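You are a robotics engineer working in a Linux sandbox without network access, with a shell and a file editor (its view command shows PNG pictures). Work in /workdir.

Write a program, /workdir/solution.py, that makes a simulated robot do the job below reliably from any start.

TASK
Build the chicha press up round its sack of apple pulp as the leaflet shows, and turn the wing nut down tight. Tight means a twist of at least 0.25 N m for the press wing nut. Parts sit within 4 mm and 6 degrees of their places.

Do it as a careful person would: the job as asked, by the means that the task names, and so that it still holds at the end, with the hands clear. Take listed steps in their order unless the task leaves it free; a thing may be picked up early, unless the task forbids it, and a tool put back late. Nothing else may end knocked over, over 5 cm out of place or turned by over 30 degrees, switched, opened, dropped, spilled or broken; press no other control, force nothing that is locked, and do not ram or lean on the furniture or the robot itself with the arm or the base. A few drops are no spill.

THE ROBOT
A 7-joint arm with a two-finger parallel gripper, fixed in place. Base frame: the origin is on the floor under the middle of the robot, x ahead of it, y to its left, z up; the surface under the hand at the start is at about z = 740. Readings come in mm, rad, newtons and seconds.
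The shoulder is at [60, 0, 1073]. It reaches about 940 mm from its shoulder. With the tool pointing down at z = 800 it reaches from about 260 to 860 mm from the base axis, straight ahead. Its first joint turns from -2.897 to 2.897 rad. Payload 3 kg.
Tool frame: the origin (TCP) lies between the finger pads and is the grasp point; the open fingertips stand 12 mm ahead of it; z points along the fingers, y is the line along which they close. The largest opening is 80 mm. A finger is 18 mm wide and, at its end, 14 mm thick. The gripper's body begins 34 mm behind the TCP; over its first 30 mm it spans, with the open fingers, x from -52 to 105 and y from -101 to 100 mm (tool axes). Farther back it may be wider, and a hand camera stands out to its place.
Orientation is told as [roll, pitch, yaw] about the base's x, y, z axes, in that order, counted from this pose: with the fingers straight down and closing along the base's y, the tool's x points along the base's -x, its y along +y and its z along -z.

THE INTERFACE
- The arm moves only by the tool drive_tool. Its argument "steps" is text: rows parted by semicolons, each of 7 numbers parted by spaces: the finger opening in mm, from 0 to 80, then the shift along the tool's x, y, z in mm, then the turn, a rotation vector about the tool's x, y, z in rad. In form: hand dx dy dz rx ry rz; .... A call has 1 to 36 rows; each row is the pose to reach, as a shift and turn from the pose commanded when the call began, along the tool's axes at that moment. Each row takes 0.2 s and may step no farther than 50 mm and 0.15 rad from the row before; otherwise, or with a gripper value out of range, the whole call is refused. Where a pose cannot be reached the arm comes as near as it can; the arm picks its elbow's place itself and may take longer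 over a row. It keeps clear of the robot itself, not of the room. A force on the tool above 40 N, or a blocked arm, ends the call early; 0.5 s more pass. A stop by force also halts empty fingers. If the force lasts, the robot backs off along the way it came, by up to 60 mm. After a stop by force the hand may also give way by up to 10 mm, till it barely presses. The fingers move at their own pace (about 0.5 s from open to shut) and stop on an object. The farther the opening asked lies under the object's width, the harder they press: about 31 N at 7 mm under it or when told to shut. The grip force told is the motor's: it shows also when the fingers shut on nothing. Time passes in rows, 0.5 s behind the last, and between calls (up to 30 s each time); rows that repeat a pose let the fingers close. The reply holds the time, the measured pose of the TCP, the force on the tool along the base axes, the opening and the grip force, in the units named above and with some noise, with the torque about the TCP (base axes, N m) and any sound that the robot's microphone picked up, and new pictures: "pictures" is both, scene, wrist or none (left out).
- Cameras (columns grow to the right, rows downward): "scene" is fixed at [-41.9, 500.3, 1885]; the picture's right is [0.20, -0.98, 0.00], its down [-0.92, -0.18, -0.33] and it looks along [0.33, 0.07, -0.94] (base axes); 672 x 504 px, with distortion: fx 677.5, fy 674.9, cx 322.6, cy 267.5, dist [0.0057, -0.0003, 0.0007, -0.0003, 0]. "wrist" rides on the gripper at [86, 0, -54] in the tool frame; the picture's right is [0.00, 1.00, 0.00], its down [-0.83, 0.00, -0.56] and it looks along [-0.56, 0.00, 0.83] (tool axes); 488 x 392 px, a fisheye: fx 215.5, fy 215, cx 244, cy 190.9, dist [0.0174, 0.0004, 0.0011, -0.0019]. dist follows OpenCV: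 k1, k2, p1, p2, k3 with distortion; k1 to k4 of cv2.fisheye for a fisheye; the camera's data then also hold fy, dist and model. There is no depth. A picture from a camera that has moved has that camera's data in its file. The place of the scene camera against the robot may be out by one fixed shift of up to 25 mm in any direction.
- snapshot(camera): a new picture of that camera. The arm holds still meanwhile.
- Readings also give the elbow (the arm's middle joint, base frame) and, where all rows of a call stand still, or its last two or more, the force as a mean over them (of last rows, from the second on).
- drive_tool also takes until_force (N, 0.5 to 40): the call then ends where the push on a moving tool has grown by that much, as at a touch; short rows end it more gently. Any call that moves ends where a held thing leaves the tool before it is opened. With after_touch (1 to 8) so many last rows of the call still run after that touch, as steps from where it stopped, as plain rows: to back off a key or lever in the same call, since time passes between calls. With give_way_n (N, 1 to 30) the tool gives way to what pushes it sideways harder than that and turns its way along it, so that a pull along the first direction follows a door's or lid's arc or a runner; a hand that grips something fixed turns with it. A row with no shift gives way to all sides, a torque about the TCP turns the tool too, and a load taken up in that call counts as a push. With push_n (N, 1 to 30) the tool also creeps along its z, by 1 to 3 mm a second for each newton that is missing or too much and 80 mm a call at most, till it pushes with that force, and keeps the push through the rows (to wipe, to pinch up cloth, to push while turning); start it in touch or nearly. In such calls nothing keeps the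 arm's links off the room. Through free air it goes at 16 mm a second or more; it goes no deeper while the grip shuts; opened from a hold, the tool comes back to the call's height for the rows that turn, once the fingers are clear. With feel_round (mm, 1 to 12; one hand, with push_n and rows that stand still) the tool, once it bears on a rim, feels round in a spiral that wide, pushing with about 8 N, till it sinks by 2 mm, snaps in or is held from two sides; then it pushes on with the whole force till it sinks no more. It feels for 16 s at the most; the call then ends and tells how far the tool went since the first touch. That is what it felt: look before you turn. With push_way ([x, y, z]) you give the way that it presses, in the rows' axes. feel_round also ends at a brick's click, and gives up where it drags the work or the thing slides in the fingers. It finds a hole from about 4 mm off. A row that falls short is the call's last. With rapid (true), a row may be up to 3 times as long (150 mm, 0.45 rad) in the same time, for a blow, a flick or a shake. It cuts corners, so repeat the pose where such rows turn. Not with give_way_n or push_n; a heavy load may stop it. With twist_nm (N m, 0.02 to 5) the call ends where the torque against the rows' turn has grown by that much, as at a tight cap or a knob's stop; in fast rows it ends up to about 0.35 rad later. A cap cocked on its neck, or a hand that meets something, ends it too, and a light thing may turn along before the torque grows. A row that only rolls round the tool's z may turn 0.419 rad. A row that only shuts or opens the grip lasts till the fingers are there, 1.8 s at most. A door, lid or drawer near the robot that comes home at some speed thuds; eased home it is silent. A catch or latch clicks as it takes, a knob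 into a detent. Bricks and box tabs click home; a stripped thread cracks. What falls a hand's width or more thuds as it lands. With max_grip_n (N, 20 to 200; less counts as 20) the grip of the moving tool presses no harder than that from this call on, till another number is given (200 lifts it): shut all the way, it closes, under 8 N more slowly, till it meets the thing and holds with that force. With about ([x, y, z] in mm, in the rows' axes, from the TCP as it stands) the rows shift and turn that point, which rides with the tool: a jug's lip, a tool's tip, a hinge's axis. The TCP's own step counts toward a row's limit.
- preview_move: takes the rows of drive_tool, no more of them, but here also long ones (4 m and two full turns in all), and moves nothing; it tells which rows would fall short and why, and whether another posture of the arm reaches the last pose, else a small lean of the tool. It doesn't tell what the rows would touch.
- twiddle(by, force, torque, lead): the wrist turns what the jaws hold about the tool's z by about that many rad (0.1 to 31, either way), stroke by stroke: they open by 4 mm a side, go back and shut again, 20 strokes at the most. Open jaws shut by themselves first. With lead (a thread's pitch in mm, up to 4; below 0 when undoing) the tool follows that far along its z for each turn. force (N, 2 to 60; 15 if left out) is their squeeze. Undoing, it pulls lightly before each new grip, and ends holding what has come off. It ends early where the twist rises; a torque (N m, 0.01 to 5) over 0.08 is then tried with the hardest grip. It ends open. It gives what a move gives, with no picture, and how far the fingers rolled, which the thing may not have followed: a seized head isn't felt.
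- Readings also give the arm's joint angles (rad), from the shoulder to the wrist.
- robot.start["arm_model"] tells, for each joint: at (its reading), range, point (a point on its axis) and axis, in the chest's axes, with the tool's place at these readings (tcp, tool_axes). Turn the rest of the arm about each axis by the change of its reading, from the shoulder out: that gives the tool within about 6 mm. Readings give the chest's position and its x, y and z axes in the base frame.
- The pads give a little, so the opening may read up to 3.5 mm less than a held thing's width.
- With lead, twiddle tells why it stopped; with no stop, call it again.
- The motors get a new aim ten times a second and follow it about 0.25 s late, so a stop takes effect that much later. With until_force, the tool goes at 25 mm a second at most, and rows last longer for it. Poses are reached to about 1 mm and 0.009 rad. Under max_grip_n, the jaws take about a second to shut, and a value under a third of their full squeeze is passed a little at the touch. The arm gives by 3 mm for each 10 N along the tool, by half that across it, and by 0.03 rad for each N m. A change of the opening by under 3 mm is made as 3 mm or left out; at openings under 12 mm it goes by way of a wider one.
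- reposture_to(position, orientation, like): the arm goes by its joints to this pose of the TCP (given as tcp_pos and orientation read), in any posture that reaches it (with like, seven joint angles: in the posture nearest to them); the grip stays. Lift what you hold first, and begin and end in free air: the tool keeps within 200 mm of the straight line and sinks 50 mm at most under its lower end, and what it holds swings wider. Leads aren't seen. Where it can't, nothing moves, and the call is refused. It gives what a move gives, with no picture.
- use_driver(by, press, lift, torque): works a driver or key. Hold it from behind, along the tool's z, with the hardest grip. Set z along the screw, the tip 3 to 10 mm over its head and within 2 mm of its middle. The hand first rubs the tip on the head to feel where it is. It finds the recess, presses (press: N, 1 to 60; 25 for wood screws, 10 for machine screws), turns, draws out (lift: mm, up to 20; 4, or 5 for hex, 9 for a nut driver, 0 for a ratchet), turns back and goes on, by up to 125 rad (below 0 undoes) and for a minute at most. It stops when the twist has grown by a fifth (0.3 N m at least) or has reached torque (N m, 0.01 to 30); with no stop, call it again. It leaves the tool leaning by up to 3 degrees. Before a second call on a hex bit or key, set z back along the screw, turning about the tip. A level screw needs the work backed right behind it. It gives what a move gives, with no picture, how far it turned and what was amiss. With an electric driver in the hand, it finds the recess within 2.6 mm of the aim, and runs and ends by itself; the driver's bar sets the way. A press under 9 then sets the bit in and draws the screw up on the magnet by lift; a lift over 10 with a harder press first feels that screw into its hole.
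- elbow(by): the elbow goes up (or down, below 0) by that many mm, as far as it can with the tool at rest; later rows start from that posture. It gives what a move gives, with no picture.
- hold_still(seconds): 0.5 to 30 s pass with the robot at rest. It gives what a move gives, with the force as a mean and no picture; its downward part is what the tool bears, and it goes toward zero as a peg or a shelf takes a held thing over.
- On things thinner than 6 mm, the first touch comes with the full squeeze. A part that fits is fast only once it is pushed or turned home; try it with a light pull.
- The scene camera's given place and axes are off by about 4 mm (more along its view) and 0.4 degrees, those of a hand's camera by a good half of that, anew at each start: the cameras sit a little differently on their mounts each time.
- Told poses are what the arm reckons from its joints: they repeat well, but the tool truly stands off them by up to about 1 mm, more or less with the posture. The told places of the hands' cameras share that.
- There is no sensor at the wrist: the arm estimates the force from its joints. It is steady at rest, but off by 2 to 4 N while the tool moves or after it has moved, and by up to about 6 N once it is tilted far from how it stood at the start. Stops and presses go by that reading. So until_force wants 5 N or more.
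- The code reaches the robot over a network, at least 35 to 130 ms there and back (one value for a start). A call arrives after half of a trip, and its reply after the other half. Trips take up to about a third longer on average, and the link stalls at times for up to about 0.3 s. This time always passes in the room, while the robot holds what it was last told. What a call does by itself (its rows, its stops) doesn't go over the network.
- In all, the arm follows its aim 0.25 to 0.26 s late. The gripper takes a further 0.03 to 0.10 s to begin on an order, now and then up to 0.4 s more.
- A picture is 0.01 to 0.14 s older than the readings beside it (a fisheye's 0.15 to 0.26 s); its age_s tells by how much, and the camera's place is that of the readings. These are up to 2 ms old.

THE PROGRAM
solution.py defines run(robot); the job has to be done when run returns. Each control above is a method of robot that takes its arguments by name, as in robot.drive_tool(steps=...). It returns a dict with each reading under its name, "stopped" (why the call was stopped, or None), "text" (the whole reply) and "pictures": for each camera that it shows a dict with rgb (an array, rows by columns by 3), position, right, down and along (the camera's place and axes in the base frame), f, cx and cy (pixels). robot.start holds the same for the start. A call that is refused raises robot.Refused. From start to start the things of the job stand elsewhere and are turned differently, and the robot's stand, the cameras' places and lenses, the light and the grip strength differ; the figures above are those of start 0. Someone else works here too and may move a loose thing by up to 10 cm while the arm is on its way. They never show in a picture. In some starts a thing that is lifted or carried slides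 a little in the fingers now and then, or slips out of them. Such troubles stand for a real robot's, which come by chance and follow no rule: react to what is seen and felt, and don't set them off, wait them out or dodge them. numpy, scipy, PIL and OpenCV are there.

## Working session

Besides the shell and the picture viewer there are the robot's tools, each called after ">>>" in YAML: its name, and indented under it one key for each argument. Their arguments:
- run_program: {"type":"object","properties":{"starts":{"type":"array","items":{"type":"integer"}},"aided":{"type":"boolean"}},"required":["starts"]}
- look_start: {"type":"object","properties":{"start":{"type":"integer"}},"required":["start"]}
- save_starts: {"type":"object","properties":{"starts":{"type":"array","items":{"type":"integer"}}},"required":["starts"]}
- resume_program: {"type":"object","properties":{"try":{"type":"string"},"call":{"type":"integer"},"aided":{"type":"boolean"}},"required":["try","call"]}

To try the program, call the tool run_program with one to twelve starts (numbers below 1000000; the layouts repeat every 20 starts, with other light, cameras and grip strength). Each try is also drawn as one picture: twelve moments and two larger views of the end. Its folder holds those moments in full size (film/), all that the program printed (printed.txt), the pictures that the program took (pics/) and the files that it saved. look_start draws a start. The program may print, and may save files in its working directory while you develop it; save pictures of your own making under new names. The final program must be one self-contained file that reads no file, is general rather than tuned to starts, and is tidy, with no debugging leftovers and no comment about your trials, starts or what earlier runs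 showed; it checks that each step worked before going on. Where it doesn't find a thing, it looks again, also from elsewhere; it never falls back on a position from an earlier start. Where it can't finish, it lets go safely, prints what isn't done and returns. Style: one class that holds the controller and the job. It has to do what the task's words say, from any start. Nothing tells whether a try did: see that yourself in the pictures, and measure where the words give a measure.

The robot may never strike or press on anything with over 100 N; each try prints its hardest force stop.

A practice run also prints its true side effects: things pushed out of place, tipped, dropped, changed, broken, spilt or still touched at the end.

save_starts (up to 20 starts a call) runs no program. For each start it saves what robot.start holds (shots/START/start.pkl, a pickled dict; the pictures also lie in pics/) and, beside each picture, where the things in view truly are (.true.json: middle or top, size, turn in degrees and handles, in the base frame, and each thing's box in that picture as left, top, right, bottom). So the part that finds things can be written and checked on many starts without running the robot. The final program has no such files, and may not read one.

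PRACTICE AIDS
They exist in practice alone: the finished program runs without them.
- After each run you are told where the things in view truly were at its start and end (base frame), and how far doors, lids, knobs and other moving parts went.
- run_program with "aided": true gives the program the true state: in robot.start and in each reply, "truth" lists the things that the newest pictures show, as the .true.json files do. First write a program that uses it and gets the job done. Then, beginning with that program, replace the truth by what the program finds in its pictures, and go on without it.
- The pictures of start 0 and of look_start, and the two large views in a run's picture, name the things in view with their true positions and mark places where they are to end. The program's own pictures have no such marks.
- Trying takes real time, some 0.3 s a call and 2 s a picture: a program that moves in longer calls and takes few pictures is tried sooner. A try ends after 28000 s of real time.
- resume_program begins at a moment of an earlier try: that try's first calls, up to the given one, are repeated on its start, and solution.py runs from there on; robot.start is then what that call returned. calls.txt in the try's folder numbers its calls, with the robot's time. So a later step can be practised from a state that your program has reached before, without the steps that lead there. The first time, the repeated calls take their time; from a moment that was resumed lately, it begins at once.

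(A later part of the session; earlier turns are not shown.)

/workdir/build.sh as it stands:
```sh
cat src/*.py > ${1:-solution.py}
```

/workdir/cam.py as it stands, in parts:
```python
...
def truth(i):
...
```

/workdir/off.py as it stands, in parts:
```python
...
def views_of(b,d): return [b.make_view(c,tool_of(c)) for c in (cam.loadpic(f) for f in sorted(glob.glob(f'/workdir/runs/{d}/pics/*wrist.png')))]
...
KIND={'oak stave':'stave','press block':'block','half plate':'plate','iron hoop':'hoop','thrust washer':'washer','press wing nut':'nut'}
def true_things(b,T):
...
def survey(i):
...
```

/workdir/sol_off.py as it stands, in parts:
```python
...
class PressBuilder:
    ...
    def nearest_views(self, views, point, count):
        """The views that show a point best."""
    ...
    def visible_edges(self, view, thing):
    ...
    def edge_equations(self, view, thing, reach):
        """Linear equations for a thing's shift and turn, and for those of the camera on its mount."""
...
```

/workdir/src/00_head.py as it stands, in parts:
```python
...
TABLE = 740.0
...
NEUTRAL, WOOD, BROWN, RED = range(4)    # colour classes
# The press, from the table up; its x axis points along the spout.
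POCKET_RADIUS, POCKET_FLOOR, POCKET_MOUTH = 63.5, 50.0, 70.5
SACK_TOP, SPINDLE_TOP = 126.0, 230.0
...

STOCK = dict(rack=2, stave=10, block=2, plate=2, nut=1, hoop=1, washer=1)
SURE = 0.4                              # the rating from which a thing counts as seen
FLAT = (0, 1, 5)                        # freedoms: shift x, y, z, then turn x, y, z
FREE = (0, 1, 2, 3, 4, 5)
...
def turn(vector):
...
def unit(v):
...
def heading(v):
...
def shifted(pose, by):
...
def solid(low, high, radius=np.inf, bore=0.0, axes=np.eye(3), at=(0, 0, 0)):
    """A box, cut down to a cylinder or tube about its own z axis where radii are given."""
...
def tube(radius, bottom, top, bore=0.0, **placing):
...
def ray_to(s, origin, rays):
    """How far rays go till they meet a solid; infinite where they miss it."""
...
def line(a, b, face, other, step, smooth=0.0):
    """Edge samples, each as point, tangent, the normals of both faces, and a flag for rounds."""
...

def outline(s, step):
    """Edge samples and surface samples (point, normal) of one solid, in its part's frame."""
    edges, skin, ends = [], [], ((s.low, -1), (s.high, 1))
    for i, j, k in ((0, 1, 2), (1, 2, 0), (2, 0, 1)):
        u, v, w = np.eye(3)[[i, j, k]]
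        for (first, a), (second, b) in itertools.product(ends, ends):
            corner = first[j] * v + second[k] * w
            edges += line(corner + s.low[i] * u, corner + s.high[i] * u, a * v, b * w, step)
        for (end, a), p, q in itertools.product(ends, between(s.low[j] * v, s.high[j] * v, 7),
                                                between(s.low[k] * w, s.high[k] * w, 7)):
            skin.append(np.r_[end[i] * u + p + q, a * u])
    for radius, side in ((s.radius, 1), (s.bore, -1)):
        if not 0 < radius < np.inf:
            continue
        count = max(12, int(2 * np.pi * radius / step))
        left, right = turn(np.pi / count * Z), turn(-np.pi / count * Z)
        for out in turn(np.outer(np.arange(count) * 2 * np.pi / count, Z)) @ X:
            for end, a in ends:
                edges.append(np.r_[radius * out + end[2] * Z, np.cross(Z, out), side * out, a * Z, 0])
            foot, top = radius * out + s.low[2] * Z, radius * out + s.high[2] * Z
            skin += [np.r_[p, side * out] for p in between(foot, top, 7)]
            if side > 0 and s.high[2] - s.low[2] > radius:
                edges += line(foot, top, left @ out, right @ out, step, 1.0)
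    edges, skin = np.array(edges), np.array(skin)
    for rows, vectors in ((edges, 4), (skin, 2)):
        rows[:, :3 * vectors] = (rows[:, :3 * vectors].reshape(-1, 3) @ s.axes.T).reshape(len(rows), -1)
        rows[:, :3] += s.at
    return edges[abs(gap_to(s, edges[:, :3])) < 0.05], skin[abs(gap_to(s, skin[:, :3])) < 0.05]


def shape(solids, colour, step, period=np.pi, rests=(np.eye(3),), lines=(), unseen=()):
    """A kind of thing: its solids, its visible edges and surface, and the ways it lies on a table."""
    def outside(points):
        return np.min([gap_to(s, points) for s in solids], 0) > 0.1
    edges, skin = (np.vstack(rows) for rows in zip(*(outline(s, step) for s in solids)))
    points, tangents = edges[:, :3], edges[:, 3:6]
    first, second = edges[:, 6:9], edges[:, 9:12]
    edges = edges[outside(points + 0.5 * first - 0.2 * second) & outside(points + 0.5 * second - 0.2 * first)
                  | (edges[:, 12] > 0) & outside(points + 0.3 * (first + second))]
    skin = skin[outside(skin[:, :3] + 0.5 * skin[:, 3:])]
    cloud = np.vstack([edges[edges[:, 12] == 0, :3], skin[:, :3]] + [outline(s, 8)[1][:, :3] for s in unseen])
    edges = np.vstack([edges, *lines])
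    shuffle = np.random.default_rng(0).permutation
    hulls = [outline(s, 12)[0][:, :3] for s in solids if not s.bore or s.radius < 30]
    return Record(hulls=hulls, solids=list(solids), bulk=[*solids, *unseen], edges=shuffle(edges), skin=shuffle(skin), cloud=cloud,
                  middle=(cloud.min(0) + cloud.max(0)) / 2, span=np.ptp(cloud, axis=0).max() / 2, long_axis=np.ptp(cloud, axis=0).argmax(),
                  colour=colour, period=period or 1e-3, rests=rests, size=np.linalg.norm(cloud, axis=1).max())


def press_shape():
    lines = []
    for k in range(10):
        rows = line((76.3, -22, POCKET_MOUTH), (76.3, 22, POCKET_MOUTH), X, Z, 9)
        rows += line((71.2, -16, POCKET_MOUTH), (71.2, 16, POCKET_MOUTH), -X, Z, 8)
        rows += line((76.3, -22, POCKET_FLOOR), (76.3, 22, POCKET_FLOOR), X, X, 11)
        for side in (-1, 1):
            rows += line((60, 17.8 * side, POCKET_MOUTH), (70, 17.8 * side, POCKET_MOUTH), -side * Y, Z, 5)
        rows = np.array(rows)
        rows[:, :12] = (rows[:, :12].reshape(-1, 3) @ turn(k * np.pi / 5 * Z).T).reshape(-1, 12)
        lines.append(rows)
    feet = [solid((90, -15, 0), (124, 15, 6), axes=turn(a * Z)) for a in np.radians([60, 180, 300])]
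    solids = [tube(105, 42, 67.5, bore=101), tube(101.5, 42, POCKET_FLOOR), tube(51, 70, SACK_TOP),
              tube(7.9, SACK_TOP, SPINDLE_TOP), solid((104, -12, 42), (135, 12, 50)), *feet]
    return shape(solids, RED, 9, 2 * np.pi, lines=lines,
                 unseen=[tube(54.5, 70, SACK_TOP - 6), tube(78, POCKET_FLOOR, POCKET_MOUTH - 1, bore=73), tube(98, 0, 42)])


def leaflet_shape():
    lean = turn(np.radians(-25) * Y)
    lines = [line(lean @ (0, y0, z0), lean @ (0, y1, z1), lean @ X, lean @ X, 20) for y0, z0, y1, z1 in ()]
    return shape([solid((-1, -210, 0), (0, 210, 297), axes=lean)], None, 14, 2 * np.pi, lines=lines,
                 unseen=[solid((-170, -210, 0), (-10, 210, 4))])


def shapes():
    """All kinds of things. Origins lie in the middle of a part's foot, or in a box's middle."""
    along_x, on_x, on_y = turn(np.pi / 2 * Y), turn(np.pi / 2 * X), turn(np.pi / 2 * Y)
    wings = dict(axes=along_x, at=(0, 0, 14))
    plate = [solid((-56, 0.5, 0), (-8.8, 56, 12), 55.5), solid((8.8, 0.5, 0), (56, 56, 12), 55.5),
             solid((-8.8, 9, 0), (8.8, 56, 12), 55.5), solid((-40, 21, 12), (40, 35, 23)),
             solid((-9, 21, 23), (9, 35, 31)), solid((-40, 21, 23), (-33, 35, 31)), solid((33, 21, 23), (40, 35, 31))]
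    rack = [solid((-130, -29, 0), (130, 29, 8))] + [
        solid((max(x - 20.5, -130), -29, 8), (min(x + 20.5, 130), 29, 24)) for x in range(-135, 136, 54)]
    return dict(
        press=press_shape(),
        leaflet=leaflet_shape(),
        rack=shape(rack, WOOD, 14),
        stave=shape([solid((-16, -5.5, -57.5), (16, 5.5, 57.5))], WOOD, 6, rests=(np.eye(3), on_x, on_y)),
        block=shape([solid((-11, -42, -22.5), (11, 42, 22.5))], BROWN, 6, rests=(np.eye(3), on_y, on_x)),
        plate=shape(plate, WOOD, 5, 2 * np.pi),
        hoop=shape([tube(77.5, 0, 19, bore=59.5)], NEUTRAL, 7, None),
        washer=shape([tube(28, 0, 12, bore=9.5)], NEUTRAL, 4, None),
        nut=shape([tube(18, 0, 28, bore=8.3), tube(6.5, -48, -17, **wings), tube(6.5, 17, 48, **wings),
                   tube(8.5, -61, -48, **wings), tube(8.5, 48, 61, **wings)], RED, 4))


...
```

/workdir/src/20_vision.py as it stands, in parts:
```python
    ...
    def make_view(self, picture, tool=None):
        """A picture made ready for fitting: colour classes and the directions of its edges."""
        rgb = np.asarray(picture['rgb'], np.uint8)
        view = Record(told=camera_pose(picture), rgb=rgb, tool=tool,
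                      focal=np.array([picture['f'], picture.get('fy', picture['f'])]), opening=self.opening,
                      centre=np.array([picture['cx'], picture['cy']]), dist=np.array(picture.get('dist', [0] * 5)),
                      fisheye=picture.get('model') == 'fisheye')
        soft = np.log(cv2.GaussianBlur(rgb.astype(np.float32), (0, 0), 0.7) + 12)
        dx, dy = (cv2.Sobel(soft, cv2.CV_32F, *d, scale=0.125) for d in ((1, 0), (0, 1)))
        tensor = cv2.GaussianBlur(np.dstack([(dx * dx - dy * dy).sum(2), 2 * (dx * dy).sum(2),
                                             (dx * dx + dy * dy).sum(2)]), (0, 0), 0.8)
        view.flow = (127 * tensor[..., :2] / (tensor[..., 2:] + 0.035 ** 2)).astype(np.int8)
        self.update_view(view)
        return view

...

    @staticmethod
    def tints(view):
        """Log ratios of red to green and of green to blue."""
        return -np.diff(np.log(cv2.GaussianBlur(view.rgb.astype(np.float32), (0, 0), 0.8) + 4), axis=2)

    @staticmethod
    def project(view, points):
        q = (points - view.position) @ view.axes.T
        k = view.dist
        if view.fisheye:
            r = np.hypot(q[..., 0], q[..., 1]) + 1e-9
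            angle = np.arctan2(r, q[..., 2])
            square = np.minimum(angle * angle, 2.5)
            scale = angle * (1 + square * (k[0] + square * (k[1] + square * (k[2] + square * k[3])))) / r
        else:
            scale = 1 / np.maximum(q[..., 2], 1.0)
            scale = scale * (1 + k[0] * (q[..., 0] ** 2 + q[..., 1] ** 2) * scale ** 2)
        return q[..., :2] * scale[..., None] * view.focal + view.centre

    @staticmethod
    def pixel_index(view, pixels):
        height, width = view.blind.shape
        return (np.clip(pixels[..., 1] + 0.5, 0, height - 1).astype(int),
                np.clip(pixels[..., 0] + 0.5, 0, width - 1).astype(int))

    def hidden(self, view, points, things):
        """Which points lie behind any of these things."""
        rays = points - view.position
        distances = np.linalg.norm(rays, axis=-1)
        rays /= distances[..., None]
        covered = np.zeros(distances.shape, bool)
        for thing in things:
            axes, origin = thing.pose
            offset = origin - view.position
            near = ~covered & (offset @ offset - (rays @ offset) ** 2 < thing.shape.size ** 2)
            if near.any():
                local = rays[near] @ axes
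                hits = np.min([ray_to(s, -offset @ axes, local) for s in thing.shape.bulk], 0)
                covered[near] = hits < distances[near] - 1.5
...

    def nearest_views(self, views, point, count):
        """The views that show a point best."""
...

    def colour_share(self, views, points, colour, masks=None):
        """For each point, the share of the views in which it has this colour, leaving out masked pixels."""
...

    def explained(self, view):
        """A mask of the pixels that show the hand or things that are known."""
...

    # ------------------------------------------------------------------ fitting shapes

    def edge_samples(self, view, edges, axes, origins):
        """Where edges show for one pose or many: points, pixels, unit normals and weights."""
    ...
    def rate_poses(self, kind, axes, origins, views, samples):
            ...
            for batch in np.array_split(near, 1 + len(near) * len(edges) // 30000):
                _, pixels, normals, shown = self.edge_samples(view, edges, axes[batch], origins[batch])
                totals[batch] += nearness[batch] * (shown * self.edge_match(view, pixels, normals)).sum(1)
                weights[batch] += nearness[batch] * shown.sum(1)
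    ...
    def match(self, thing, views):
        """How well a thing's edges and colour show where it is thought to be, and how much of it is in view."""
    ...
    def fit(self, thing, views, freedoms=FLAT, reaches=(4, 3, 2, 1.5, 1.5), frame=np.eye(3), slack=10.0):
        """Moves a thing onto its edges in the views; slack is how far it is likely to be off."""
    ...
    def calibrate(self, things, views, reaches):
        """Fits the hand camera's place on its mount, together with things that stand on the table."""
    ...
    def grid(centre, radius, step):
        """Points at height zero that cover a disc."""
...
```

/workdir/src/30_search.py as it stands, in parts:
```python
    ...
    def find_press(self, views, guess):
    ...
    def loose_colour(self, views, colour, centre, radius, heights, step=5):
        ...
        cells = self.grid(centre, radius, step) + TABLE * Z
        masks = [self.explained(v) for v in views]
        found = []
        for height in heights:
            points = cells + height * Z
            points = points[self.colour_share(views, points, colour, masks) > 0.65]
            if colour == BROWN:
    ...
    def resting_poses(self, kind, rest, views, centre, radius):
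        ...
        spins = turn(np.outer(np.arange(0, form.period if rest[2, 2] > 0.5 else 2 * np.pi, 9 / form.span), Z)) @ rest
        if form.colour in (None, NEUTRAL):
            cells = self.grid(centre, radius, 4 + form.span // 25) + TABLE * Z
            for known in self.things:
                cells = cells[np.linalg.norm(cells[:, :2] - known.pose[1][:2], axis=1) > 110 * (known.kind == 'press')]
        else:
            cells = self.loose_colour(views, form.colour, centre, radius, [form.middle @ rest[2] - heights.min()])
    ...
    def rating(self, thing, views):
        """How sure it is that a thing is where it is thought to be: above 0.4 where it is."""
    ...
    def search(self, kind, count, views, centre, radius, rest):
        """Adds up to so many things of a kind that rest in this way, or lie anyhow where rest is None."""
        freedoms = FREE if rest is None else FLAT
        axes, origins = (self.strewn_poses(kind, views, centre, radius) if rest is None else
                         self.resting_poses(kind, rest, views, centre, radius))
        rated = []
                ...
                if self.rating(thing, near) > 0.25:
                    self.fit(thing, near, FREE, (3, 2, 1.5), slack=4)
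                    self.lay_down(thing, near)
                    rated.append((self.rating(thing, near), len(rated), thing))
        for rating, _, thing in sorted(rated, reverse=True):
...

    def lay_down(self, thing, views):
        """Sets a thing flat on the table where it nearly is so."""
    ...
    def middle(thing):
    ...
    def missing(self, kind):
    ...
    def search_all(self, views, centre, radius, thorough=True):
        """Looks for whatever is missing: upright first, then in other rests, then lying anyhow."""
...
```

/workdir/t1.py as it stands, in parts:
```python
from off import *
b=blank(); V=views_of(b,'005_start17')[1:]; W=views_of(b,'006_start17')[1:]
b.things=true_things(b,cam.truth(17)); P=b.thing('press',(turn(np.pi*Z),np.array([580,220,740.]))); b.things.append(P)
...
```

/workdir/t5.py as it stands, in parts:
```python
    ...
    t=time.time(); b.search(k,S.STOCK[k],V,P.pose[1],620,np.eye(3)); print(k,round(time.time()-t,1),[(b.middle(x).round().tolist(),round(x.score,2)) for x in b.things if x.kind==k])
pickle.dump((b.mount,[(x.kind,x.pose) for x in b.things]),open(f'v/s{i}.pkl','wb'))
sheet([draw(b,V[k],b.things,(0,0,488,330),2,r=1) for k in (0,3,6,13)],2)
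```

View /workdir/v/a.png

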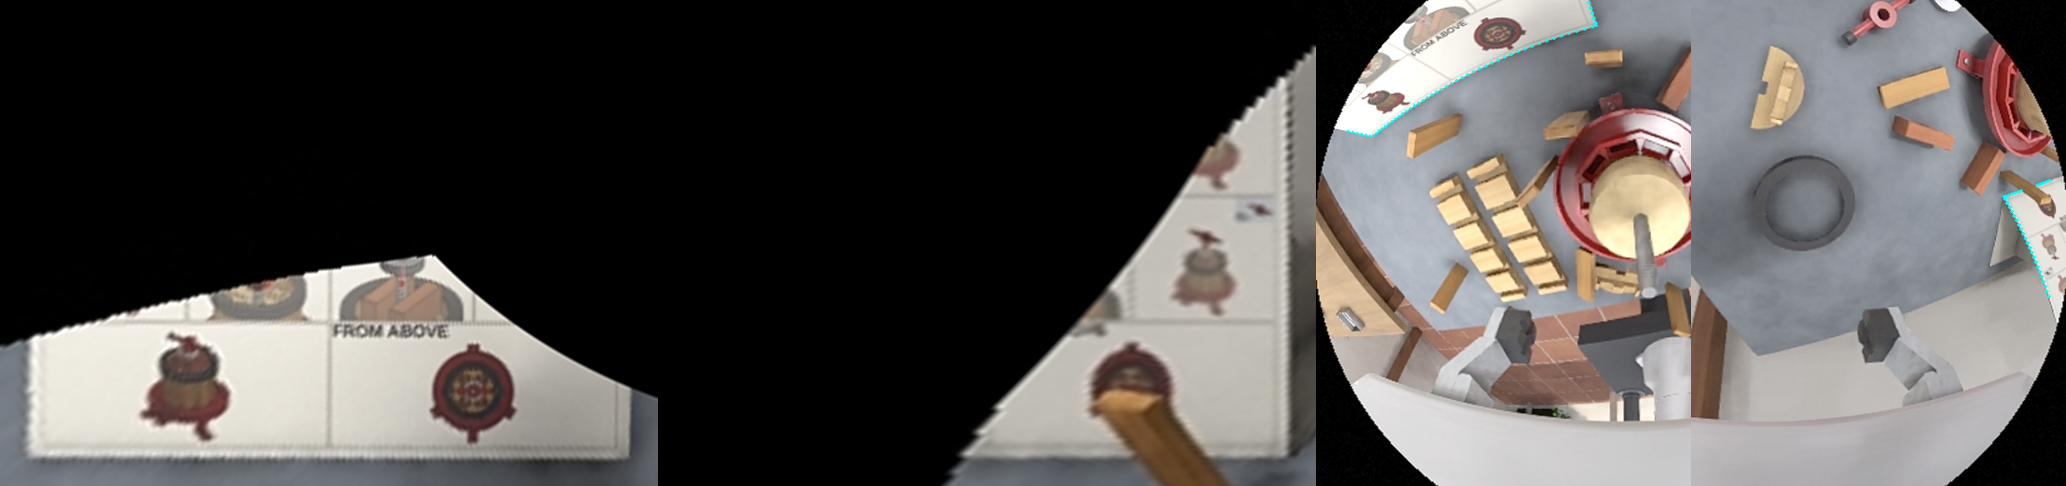

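```bash
cd /workdir && python - <<'E'
p='/workdir/src/00_head.py'; s=open(p).read()
a=s.index('def leaflet_shape'); b=s.index('def shapes')
s=s[:a]+s[b:]
s=s.replace("leaflet=leaflet_shape(),","""leaflet=shape([solid((-1, -210, 0), (0, 210, 297), axes=turn(-np.pi / 6 * Y), at=(0, 0, 6))], None, 14, 2 * np.pi,
                      unseen=[solid((-150, -210, 0), (-5, 210, 4))]),""")
s=s.replace("""    hulls = [outline(s, 12)[0][:, :3] for s in solids if not s.bore or s.radius < 30]
""","").replace("hulls=hulls, ","")
open(p,'w').write(s)

p='/workdir/src/20_vision.py'; s=open(p).read()
a=s.index('    def hidden'); b=s.index('    def nearest_views')
s=s[:a]+'''    @staticmethod
    def depths(view, rays, things):
        """How far rays from the camera go till they meet one of these things."""
        depths = np.full(rays.shape[:-1], np.inf)
        for thing in things:
            axes, origin = thing.pose
            offset = origin - view.position
            near = offset @ offset - (rays @ offset) ** 2 < thing.shape.size ** 2
            if near.any():
                local = rays[near] @ axes
                depths[near] = np.min([depths[near]] + [ray_to(s, -offset @ axes, local) for s in thing.shape.bulk], 0)
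        return depths

    def hidden(self, view, points, things):
        rays = points - view.position
        return self.depths(view, unit(rays), things) < np.linalg.norm(rays, axis=-1) - 1.5

    def shade(self, views):
        """Gives each view a depth picture of the things that are known."""
        for view in views:
            height, width = view.blind.shape
            flat = (np.dstack(np.meshgrid(np.arange(0.5, width, 2), np.arange(0.5, height, 2))) - view.centre) / view.focal
            angle = np.linalg.norm(flat, axis=2, keepdims=True)
            angle = angle / (1 + view.dist[0] * angle ** 2)
            rays = np.dstack([unit(flat) * np.sin(angle), np.cos(angle)]) @ view.axes
            depth = cv2.erode(np.minimum(self.depths(view, rays, self.things), FAR).astype(np.uint16), np.ones((2, 2)))
            view.depth = cv2.resize(depth, (width, height), interpolation=cv2.INTER_NEAREST)

'''+s[b:]
a=s.index('    def colour_share'); b=s.index('    # ------------------------------------------------------------------ fitting')
s=s[:a]+'''    def colour_share(self, views, points, colour, fresh=False):
        """For each point, the share of the views in which it has this colour; fresh leaves known things out."""
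        votes, weights = np.zeros(points.shape[:-1]), np.zeros(points.shape[:-1])
        for view in views:
            index = self.pixel_index(view, self.project(view, points))
            distance, depth = np.linalg.norm(points - view.position, axis=-1), view.depth[index]
            right = view.colours[index] == colour
            weight = (view.blind[index] == 0) * (distance < depth + 4) * np.clip(2.5 - distance / 260, 0.02, 1)
            if fresh:
                weight *= np.where(right & (depth < FAR), 0.1, 1)
            votes += weight * right
            weights += weight
        return votes / np.maximum(weights, 0.7 if len(views) > 1 else 0.01)

'''+s[b:]
s=s.replace('''                _, pixels, normals, shown = self.edge_samples(view, edges, axes[batch], origins[batch])
''','''                points, pixels, normals, shown = self.edge_samples(view, edges, axes[batch], origins[batch])
                shown *= np.linalg.norm(points - view.position, axis=-1) < view.depth[self.pixel_index(view, pixels)] + 8
''')
s=s.replace('''        view.flow = (127''','''        view.depth = np.broadcast_to(np.uint16(FAR), rgb.shape[:2])
        view.flow = (127''')
open(p,'w').write(s)
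p='/workdir/src/00_head.py'; s=open(p).read()
s=s.replace("SURE = 0.4","FAR = 5000\nSURE = 0.4").replace("STOCK = dict(rack=2","STOCK = dict(leaflet=1, rack=2")
open(p,'w').write(s)

p='/workdir/src/30_search.py'; s=open(p).read()
s=s.replace("""        masks = [self.explained(v) for v in views]
""","").replace("colour, masks) > 0.65","colour, fresh=True) > 0.65")
s=s.replace("""        if form.colour in (None, NEUTRAL):
            cells = self.grid(centre, radius, 4 + form.span // 25) + TABLE * Z
            for known in self.things:
                cells = cells[np.linalg.norm(cells[:, :2] - known.pose[1][:2], axis=1) > 110 * (known.kind == 'press')]
""","""        if form.colour is None:
            spins = turn(np.outer(np.radians(np.arange(-15, 16, 2.5)), Z)) @ self.press.pose[0]
            cells = self.grid(centre, radius, 9) + TABLE * Z
            cells = cells[(cells - self.press.pose[1]) @ self.press.pose[0][:, 0] < -100]
        elif form.colour == NEUTRAL:
            cells = self.grid(centre, radius, 4 + form.span // 60) + TABLE * Z
""")
s=s.replace("""        freedoms = FREE if rest is None else FLAT
""","""        freedoms = FREE if rest is None else FLAT
        self.shade(views)
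""")
s=s.replace("""                    self.fit(thing, near, FREE, (3, 2, 1.5), slack=4)
                    self.lay_down(thing, near)
""","""                    self.refit(thing, near)
""")
s=s.replace('''    def lay_down(self''','''    def refit(self, thing, views):
        """Fits a thing with all its freedoms; one that rests flat on the table is kept flat."""
        if thing.kind in ('leaflet', 'rack'):
            return self.fit(thing, views, FLAT, (3, 2, 1.5))
        tries = []
        for axes, origin in [thing.pose] + [shifted(thing.pose, rise * Z) for rise in (11,) if thing.kind == 'stave']:
            thing.pose = axes, origin
            self.fit(thing, views, FREE, (3, 2, 1.5), slack=4)
            self.lay_down(thing, views)
            tries.append((self.rating(thing, views), -len(tries), thing.pose))
        thing.pose = max(tries)[2]

    def lay_down(self''')
open(p,'w').write(s)
E
cat > t7.py <<'E'
from off import *
def report(b,i):
    T=[t for t in cam.truth(i) if t['name'] in KIND]; seen=set(); out=[]; errs=[]
    for t in T:
        c=[x for x in b.things if x.kind==KIND[t['name']]]
        d=[np.linalg.norm(b.middle(x)-t['centre']-[0,0,.5]) for x in c]
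        if not d or min(d)>3: out.append((t['name'],t['centre'],t['tilt'],round(min(d or [999]),1)))
        else: errs.append(min(d)); seen.add(id(c[int(np.argmin(d))]))
    ex=[(x.kind,b.middle(x).round().tolist(),round(float(x.score),2)) for x in b.things if id(x) not in seen and x.kind in KIND.values() and x.kind!='nut']
    return 'miss %s extra %s lack %s maxerr %.1f'%(out,ex,{k:b.missing(k) for k in S.STOCK if b.missing(k)},max(errs))
for i in map(int,sys.argv[1:]):
    b=survey(i); V=b.views; t=time.time()
    P=b.press=b.find_press(V,V[2].tool[1] if i!=17 else [580,220]); 
    if P is None: print(i,'no press'); continue
    P.score=b.match(P,V).edges; b.things.append(P)
    b.calibrate([P],V,(3,2,1.5))
    b.search_all(V,P.pose[1],640,False); t1=time.time()-t
    b.calibrate([x for x in b.things if x.kind in('stave','block','press','hoop') and abs(x.pose[0][2,2])>.9999 ],V,(2,1.5))
    b.search_all(V,P.pose[1],640)
    L=[x for x in b.things if x.kind=='leaflet']
    print(i,'t %.0f %.0f'%(t1,time.time()-t),'press',P.pose[1][:2].round(1),round(np.degrees(heading(P.pose[0][:,0])),1),b.mount[:3].round(1),'leaf',[((x.pose[1]-P.pose[1])@P.pose[0])[:2].round().tolist()+[round(np.degrees(heading((P.pose[0].T@x.pose[0])[:,0])))] for x in L],'low',[(x.kind,round(float(x.score),2)) for x in b.things if x.score<.58],report(b,i),flush=True)
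    pickle.dump((b.mount,[(x.kind,x.pose) for x in b.things]),open(f'v/s{i}.pkl','wb'))
E
export OMP_NUM_THREADS=1 OPENBLAS_NUM_THREADS=1; python t7.py 0 1 2 3 4 5 6 7 8 9 > o1.txt 2>&1 & sleep 2; python t7.py 10 11 12 13 14 15 16 17 18 19 > o2.txt 2>&1; wait; cat o1.txt o2.txt
```

```text
0 t 31 52 press [325.4 495.4] -135.0 [-0.2  1.7 -0.1] leaf [[-210.0, -221.0, 0]] low [('plate', 0.58), ('plate', 0.57), ('washer', 0.51)] miss [('oak stave', [205.0, 477.0, 797.0], 0, np.float64(70.3)), ('thrust washer', [188.0, 418.0, 746.0], 0, np.float64(244.8))] extra [('washer', [401.0, 538.0, 746.0], 0.51)] lack {'stave': 1} maxerr 1.4
1 t 25 26 press [579.8 219.9] 180.0 [-1.5 -3.1 -0.4] leaf [[-208.0, -323.0, 8]] low [] miss [('oak stave', [371.0, 574.0, 797.0], 0, np.float64(3.1)), ('oak stave', [428.0, 592.0, 797.0], 0, np.float64(4.1)), ('press block', [788.0, 203.0, 762.0], 0, np.float64(3.7)), ('thrust washer', [622.0, 30.0, 746.0], 0, np.float64(3.5))] extra [('stave', [428.0, 592.0, 802.0], 0.74), ('stave', [371.0, 574.0, 801.0], 0.7), ('block', [787.0, 203.0, 766.0], 0.77), ('washer', [622.0, 31.0, 750.0], 0.84)] lack {} maxerr 2.8
2 t 23 23 press [626.9 219.7] 179.7 [ 1.   1.6 -0.6] leaf [[-183.0, -330.0, 2]] low [('stave', 0.55), ('stave', 0.53), ('stave', 0.5), ('plate', 0.56), ('nut', 0.58)] miss [('oak stave', [564.0, 597.0, 797.0], 0, np.float64(7.4)), ('oak stave', [698.0, 570.0, 797.0], 0, np.float64(5.1)), ('half plate', [553.0, -108.0, 755.0], 0, np.float64(5.3)), ('half plate', [506.0, -246.0, 755.0], 0, np.float64(3.8)), ('thrust washer', [759.0, 50.0, 746.0], 0, np.float64(3.9))] extra [('stave', [564.0, 601.0, 791.0], 0.72), ('stave', [700.0, 572.0, 793.0], 0.7), ('plate', [550.0, -105.0, 758.0], 0.61), ('plate', [503.0, -243.0, 755.0], 0.56), ('washer', [757.0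, 53.0, 746.0], 0.77)] lack {} maxerr 3.0
3 t 22 23 press [479.8 220. ] 180.0 [ 1.  -0.   2.2] leaf [[-214.0, -289.0, 4]] low [('stave', 0.56), ('stave', 0.55), ('stave', 0.51), ('plate', 0.57), ('plate', 0.5)] miss [] extra [] lack {} maxerr 1.4
4 t 27 30 press [529.5 318.4] 179.5 [-2.2  2.9  2.4] leaf [[-224.0, -327.0, -4]] low [('plate', 0.54)] miss [('oak stave', [659.0, 368.0, 797.0], 0, np.float64(9.1)), ('oak stave', [341.0, 309.0, 797.0], 0, np.float64(3.2)), ('oak stave', [687.0, 234.0, 797.0], 0, np.float64(5.2)), ('oak stave', [681.0, 540.0, 797.0], 0, np.float64(4.7)), ('oak stave', [320.0, 539.0, 797.0], 0, np.float64(5.4)), ('oak stave', [391.0, 360.0, 797.0], 0, np.float64(3.5)), ('oak stave', [296.0, 592.0, 797.0], 0, np.float64(4.5)), ('iron hoop', [704.0, -101.0, 749.0], 0, np.float64(4.3)), ('half plate', [385.0, 150.0, 755.0], 0, np.float64(4.6)), ('press block', [715.0, 122.0, 762.0], 0, np.float64(5.7)), ('half plate', [449.0, -164.0, 755.0], 0, np.float64(5.1)), ('press block', [550.0, 123.0, 762.0], 0, np.float64(6.0)), ('thrust washer', [386.0, 279.0, 746.0], 0, np.float64(4.5))] extra [('stave', [686.0, 234.0, 803.0], 0.72), ('stave', [683.0, 540.0, 802.0], 0.72), ('stave', [320.0, 539.0, 803.0], 0.72), ('stave', [658.0, 368.0, 807.0], 0.64), ('stave', [298.0, 592.0, 802.0], 0.63), ('block', [549.0, 123.0, 768.0], 0.81), ('block', [714.0, 122.0, 768.0], 0.74), ('plate', [447.0, -164.0, 760.0], 0.58), ('plate', [385.0, 148.0, 760.0], 0.54), ('hoop', [703.0, -101.0, 754.0], 0.86), ('washer', [386.0, 277.0, 751.0], 0.79), ('stave', [341.0, 309.0, 801.0], 0.75), ('stave', [391.0, 360.0, 801.0], 0.74)] lack {} maxerr 2.4
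5 t 29 33 press [396.  423.8] -134.9 [-0.3  3.3 -6.7] leaf [[-226.0, -175.0, -7]] low [('plate', 0.57), ('stave', 0.5)] miss [('oak stave', [137.0, 713.0, 756.0], 90, np.float64(17.0))] extra [('stave', [145.0, 723.0, 746.0], 0.5)] lack {} maxerr 1.5
6 t 26 27 press [580.1 269.5] 179.9 [ 0.3  1.  -6.7] leaf [[-191.0, -322.0, 8]] low [] miss [] extra [] lack {} maxerr 1.1
7 t 30 31 press [479.3 270.6] -179.9 [0.6 0.6 0.2] leaf [[-234.0, -295.0, 0]] low [('plate', 0.56), ('plate', 0.55)] miss [] extra [] lack {} maxerr 1.8
8 t 30 31 press [394.4 492.4] -134.4 [ 0.6  1.4 -0.7] leaf [[-233.0, -201.0, -2]] low [('plate', 0.57)] miss [('oak stave', [37.0, 542.0, 797.0], 0, np.float64(3.8)), ('half plate', [475.0, 185.0, 755.0], 0, np.float64(3.9))] extra [('stave', [37.0, 541.0, 801.0], 0.77), ('plate', [473.0, 184.0, 758.0], 0.6)] lack {} maxerr 2.0
9 t 29 41 press [ 319.1 -529.1] 90.0 [ 1.2  0.7 -3.1] leaf [[-215.0, -259.0, 3]] low [('plate', 0.58)] miss [] extra [] lack {} maxerr 1.9
10 t 32 40 press [480.4 269.8] -180.0 [-0.3  2.8 -7.3] leaf [[-219.0, -200.0, 6]] low [('plate', 0.58)] miss [] extra [] lack {} maxerr 1.8
11 t 27 28 press [ 566.  -254.8] 135.1 [-0.4 -0.1 -3.3] leaf [[-215.0, -283.0, 3]] low [] miss [] extra [] lack {} maxerr 1.5
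12 t 24 25 press [396.1 422.9] -135.0 [ 2.3 -0.2 -0.2] leaf [[-197.0, -185.0, 2]] low [] miss [] extra [] lack {} maxerr 2.4
13 t 23 29 press [530.2 -30. ] -180.0 [-1.6  0.4 -5.5] leaf [[-230.0, -196.0, -4]] low [] miss [('oak stave', [383.0, 102.0, 753.0], 90, np.float64(4.4))] extra [('stave', [383.0, 102.0, 749.0], 0.7)] lack {} maxerr 1.3
14 t 25 37 press [537.6 353.4] -135.0 [ 0.6  3.4 -1. ] leaf [[-247.0, -235.0, -1]] low [('rack', 0.55), ('stave', 0.55), ('plate', 0.55), ('stave', 0.52), ('stave', 0.57)] miss [('oak stave', [347.0, 423.0, 777.0], 67, np.float64(6.5)), ('oak stave', [375.0, 400.0, 774.0], 68, np.float64(17.9)), ('half plate', [733.0, -63.0, 755.0], 0, np.float64(4.5))] extra [('plate', [731.0, -63.0, 759.0], 0.55), ('stave', [373.0, 402.0, 757.0], 0.52), ('stave', [350.0, 422.0, 783.0], 0.57)] lack {} maxerr 2.6
15 t 29 29 press [480.2 320.4] 179.9 [2.6 0.7 0.6] leaf [[-205.0, -217.0, 6]] low [('stave', 0.49), ('stave', 0.46)] miss [('oak stave', [612.0, 680.0, 797.0], 0, np.float64(4.2)), ('oak stave', [375.0, 401.0, 797.0], 0, np.float64(118.3)), ('oak stave', [282.0, 608.0, 797.0], 0, np.float64(3.8))] extra [('stave', [284.0, 609.0, 801.0], 0.71), ('stave', [613.0, 678.0, 801.0], 0.61), ('stave', [602.0, 665.0, 801.0], 0.46)] lack {} maxerr 2.5
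16 t 29 30 press [428.9 269.1] -179.9 [ 0.7 -0.4 -0.4] leaf [[-223.0, -288.0, 2]] low [] miss [('half plate', [259.0, 32.0, 755.0], 0, np.float64(3.4))] extra [('plate', [260.0, 31.0, 759.0], 0.62)] lack {} maxerr 2.6
17 t 31 34 press [579.9 220. ] -180.0 [-0.9  2.2 -7.4] leaf [[-453.0, 158.0, 1]] low [] miss [] extra [] lack {} maxerr 2.8
18 t 27 28 press [528.1 318.6] -180.0 [-0.4  3.  -4.9] leaf [[-219.0, -314.0, -8]] low [('press', 0.47), ('stave', 0.55), ('stave', 0.52), ('stave', 0.47), ('stave', 0.46), ('plate', 0.56)] miss [('oak stave', [347.0, 528.0, 797.0], 0, np.float64(4.6)), ('oak stave', [399.0, 267.0, 797.0], 0, np.float64(6.9)), ('half plate', [378.0, 134.0, 755.0], 0, np.float64(3.5)), ('half plate', [347.0, -66.0, 755.0], 0, np.float64(3.7)), ('thrust washer', [586.0, 146.0, 746.0], 0, np.float64(3.1))] extra [('stave', [397.0, 263.0, 803.0], 0.64), ('stave', [350.0, 528.0, 794.0], 0.47), ('plate', [345.0, -69.0, 755.0], 0.61), ('plate', [378.0, 131.0, 755.0], 0.56), ('washer', [585.0, 143.0, 746.0], 0.7)] lack {} maxerr 2.9
19 t 29 30 press [ 494.7 -254.7] 135.0 [ 0.1 -0.  -3.1] leaf [[-223.0, -322.0, -4]] low [] miss [] extra [] lack {} maxerr 1.7
```

```bash
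cd /workdir && cat > t8.py <<'E'
from off import *
import collections
acc=collections.defaultdict(lambda:[np.zeros((2,2)),np.zeros(2),0,0])
MO={}
for i in (1,2,3,4,6,7,11,12,16,17,18,19):
    b=survey(i); V=b.views; _,T=pickle.load(open(f'v/s{i}.pkl','rb'))
    b.things=true_things(b,cam.truth(i)); G=[x for x in b.things if x.kind in('stave','block')]
    b.things+=[b.thing(k,p) for k,p in T if k in('press','rack','leaflet','nut')]
    P=[x for x in b.things if x.kind=='press'][0]
    if i==17: V=V+views_of(b,'006_start17')[1:5]
    T0=np.array([x.pose[1] for x in G])
    b.calibrate(G,V,(5,4,3,2,2,1.5,1.5)); near=b.nearest_views(V,P.pose[1]+100*Z,8); b.fit(P,near)
    MO[i]=b.mount
    print(i,b.mount[:3].round(1),(b.mount[3:]*1e3).round(1),'bias',(np.array([x.pose[1] for x in G])-T0).mean(0).round(2),'sd',(np.array([x.pose[1] for x in G])-T0).std(0).round(2),P.pose[1].round(1),flush=True)
    for v in near:
        pts=b.visible_edges(v,P)[0]; rows,off,w=b.edge_equations(v,P,3)
        loc=(pts-P.pose[1])@P.pose[0]; ang=np.arctan2(loc[:,1],loc[:,0]); r=np.hypot(loc[:,0],loc[:,1]); fa=np.round(ang/(np.pi/5))*np.pi/5; ap=r*np.cos(ang-fa)
        out=unit((pts-P.pose[1])*[1,1,0])
        for k in range(len(pts)):
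            key=('ap',round(ap[k],1),round(loc[k,2],1)) if min(abs(ap[k]-76.3),abs(ap[k]-71.2))<.01 else ('r',round(r[k],1),round(loc[k,2],1))
            j=np.array([rows[k,:3]@out[k],rows[k,2]]); ww=w[k]/(1+off[k]**2); a=acc[key]; a[0]+=ww*np.outer(j,j); a[1]+=ww*j*off[k]; a[2]+=w[k]; a[3]+=1
pickle.dump(MO,open('v/mounts.pkl','wb'))
for k,a in sorted(acc.items()):
    if a[3]>500: print(k,np.linalg.solve(a[0]+.1*np.eye(2),a[1]).round(2),a[3],round(a[2]/a[3],2))
E
python t8.py
```

```text
1 [-1.2 -2.8 -0.5] [-1.2 -0.3 -4.3] bias [-0.06  0.11  0.  ] sd [0.16 0.16 0.  ] [579.9 220.  740. ]
2 [ 1.   3.1 -0.4] [-0.2 -6.4  1. ] bias [-0.66  0.19  0.  ] sd [0.17 0.22 0.  ] [629.4 220.3 740. ]
3 [1.3 0.4 2. ] [ 2.  -2.3 -1.3] bias [0.07 0.13 0.  ] sd [0.46 0.3  0.  ] [479.8 219.9 740. ]
4 [1.2 0.8 5.7] [2.5 1.4 4.1] bias [0.48 0.08 0.  ] sd [0.18 0.21 0.  ] [530.5 320.  740. ]
6 [ 0.6  1.5 -6.8] [ 0.9  3.1 -6.2] bias [ 0.1  -0.44  0.  ] sd [0.51 0.28 0.  ] [580.  269.4 740. ]
7 [ 1.1  1.  -0. ] [ 1.3 -3.6 -4.4] bias [-0.69  0.66  0.  ] sd [0.47 0.5  0.  ] [479.2 270.6 740. ]
11 [-0.2  0.4 -3.4] [-0.  -2.9  5.6] bias [ 0.59 -0.31  0.  ] sd [0.53 0.36 0.  ] [ 566.  -254.8  740. ]
12 [ 2.6  0.  -0.4] [-3.7  0.5  4.4] bias [ 0.5  -1.29  0.  ] sd [0.34 0.37 0.  ] [396.  422.8 740. ]
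16 [ 1.1  0.  -0.5] [-2.3 -0.9 -1.4] bias [-1.27 -1.03  0.  ] sd [0.36 0.36 0.  ] [428.8 269.  740. ]
17 [-0.7  2.  -7.9] [ 1.7 -3.4 -2. ] bias [0.38 0.5  0.  ] sd [0.47 0.92 0.  ] [579.9 220.1 740. ]
18 [ 1.4  4.5 -4.6] [-0.1  5.8  1.7] bias [0.21 0.1  0.  ] sd [0.36 0.46 0.  ] [530.  320.2 740. ]
19 [ 0.2  0.3 -3.6] [ 1.8 -0.3 -2.5] bias [-0.45 -0.37  0.  ] sd [0.23 0.31 0.  ] [ 494.6 -254.7  740. ]
('ap', np.float64(71.2), np.float64(70.5)) [-0.04  1.26] 2344 0.72
('ap', np.float64(76.3), np.float64(70.5)) [0.16 0.45] 3186 0.72
('r', np.float64(7.9), np.float64(230.0)) [-0.44 -0.02] 783 0.67
('r', np.float64(51.0), np.float64(126.0)) [0.23 0.75] 2727 0.76
('r', np.float64(65.0), np.float64(70.5)) [-0.73  0.76] 1037 0.76
('r', np.float64(69.8), np.float64(70.5)) [-0.6   0.84] 1134 0.75
('r', np.float64(101.0), np.float64(67.5)) [ 0.38 -1.8 ] 5356 0.61
('r', np.float64(105.0), np.float64(42.0)) [-0.63  2.48] 1311 0.95
('r', np.float64(105.0), np.float64(67.5)) [ 0.7  -1.51] 5666 0.85
```

```bash
cd /workdir && python - <<'E'
p='/workdir/src/00_head.py'; s=open(p).read()
a=s.index('def press_shape'); b=s.index('def shapes')
s=s[:a]+'''def press_shape():
    rim = POCKET_MOUTH
    pocket = (line((76.4, -22, rim), (76.4, 22, rim), X, Z, 9) + line((71.2, -16, rim), (71.2, 16, rim), -X, Z, 8)
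              + line((76.4, -22, POCKET_FLOOR), (76.4, 22, POCKET_FLOOR), X, X, 11)
              + line((60, 17.8, rim), (70, 17.8, rim), -Y, Z, 5) + line((60, -17.8, rim), (70, -17.8, rim), Y, Z, 5))
    lines = [turned_rows(np.array(pocket), turn(k * np.pi / 5 * Z)) for k in range(10)]
    feet = [solid((90, -15, 0), (124, 15, 6), axes=turn(a * Z)) for a in np.radians([60, 180, 300])]
    solids = [tube(105.5, 44.5, 66, bore=101.4), tube(101.5, 44.5, POCKET_FLOOR), tube(51.2, 70, SACK_TOP + 0.7),
              tube(7.6, SACK_TOP, SPINDLE_TOP), solid((104, -12, 44), (135, 12, 52)), *feet]
    unseen = [tube(54.5, 70, SACK_TOP - 6), tube(78, POCKET_FLOOR, rim - 1, bore=73), tube(98, 0, 44)]
    return shape(solids, RED, 9, 2 * np.pi, lines=lines, unseen=unseen)


'''+s[b:]
s=s.replace("POCKET_MOUTH = 63.5, 50.0, 70.5","POCKET_MOUTH = 63.5, 50.0, 71.0")
s=s.replace('''def outline(s, step):''','''def turned_rows(rows, axes):
    """Samples whose leading columns are vectors, with those vectors turned."""
    width = rows.shape[1] // 3 * 3
    return np.hstack([(rows[:, :width].reshape(-1, 3) @ axes.T).reshape(-1, width), rows[:, width:]])


def outline(s, step):''')
s=s.replace('''    edges, skin = np.array(edges), np.array(skin)
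    for rows, vectors in ((edges, 4), (skin, 2)):
        rows[:, :3 * vectors] = (rows[:, :3 * vectors].reshape(-1, 3) @ s.axes.T).reshape(len(rows), -1)
        rows[:, :3] += s.at
''','''    edges, skin = turned_rows(np.array(edges), s.axes), turned_rows(np.array(skin), s.axes)
    edges[:, :3] += s.at
    skin[:, :3] += s.at
''')
open(p,'w').write(s)
E
cat > t9.py <<'E'
from off import *
MO=pickle.load(open('v/mounts.pkl','rb'))
for i in MO:
    b=survey(i); V=b.views; t=time.time()
    P=b.press=b.find_press(V,V[2].tool[1] if i!=17 else [580,220]); b.things.append(P); p0=P.pose[1].copy()
    b.calibrate([P],V,(6,5,4,3,3,2,2,1.5)); d=b.mount-MO[i]
    print(i,d[:3].round(1),(d[3:]*1e3).round(1),p0[:2].round(1),P.pose[1][:2].round(1),np.degrees(heading(P.pose[0][:,0])).round(1),round(b.match(P,V).edges,2),round(time.time()-t,1))
E
python t9.py
```

```text
1 [-0.5  0.   0.3] [0.5 1.3 0.8] [577.8 218.3] [579.9 220.1] 180.0 0.79 3.1
2 [-0.7 -0.3  0.1] [-0.5  2.2  0.1] [622.7 219.6] [629.4 220.4] -179.9 0.78 2.8
3 [-0.2 -0.2  0.1] [-0.6 -0.   1.8] [479.8 219.6] [479.8 220. ] 179.9 0.78 3.0
4 [-0.7 -0.6  0.1] [-1.8  2.4 -0.1] [526.8 316.7] [530.5 320. ] -180.0 0.76 3.3
6 [-0.   0.1  0.1] [ 0.8  0.3 -0.8] [578.9 269.3] [580.  269.5] 179.9 0.74 2.9
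7 [-1.  -1.   0.1] [-3.1  2.6  0.9] [479.2 270.7] [479.4 270.7] -179.9 0.73 3.2
11 [-0.6 -0.7  0.3] [-2.1  2.5 -1.5] [ 566.4 -253.9] [ 566.  -254.8] 135.1 0.76 2.9
12 [-0.4 -0.3  0.4] [-0.3  1.1 -0.9] [396.3 420. ] [396.1 422.9] -135.0 0.78 3.0
16 [-0.6 -0.5 -0.2] [-1.4  1.5  1.3] [428.8 268.6] [428.9 269. ] -179.9 0.78 3.0
17 [-0.9  0.8  0.6] [ 2.6  2.3 -0.5] [582.1 222.6] [580. 220.] -180.0 0.76 3.2
18 [-0.5  0.2 -0.7] [ 0.1  1.3 -0.6] [523.8 318.3] [530.1 319.9] -179.8 0.76 3.1
19 [-0.2  1.   0.5] [ 2.6  1.1 -1.4] [ 495.1 -254.7] [ 494.7 -254.6] 135.1 0.78 3.1
```

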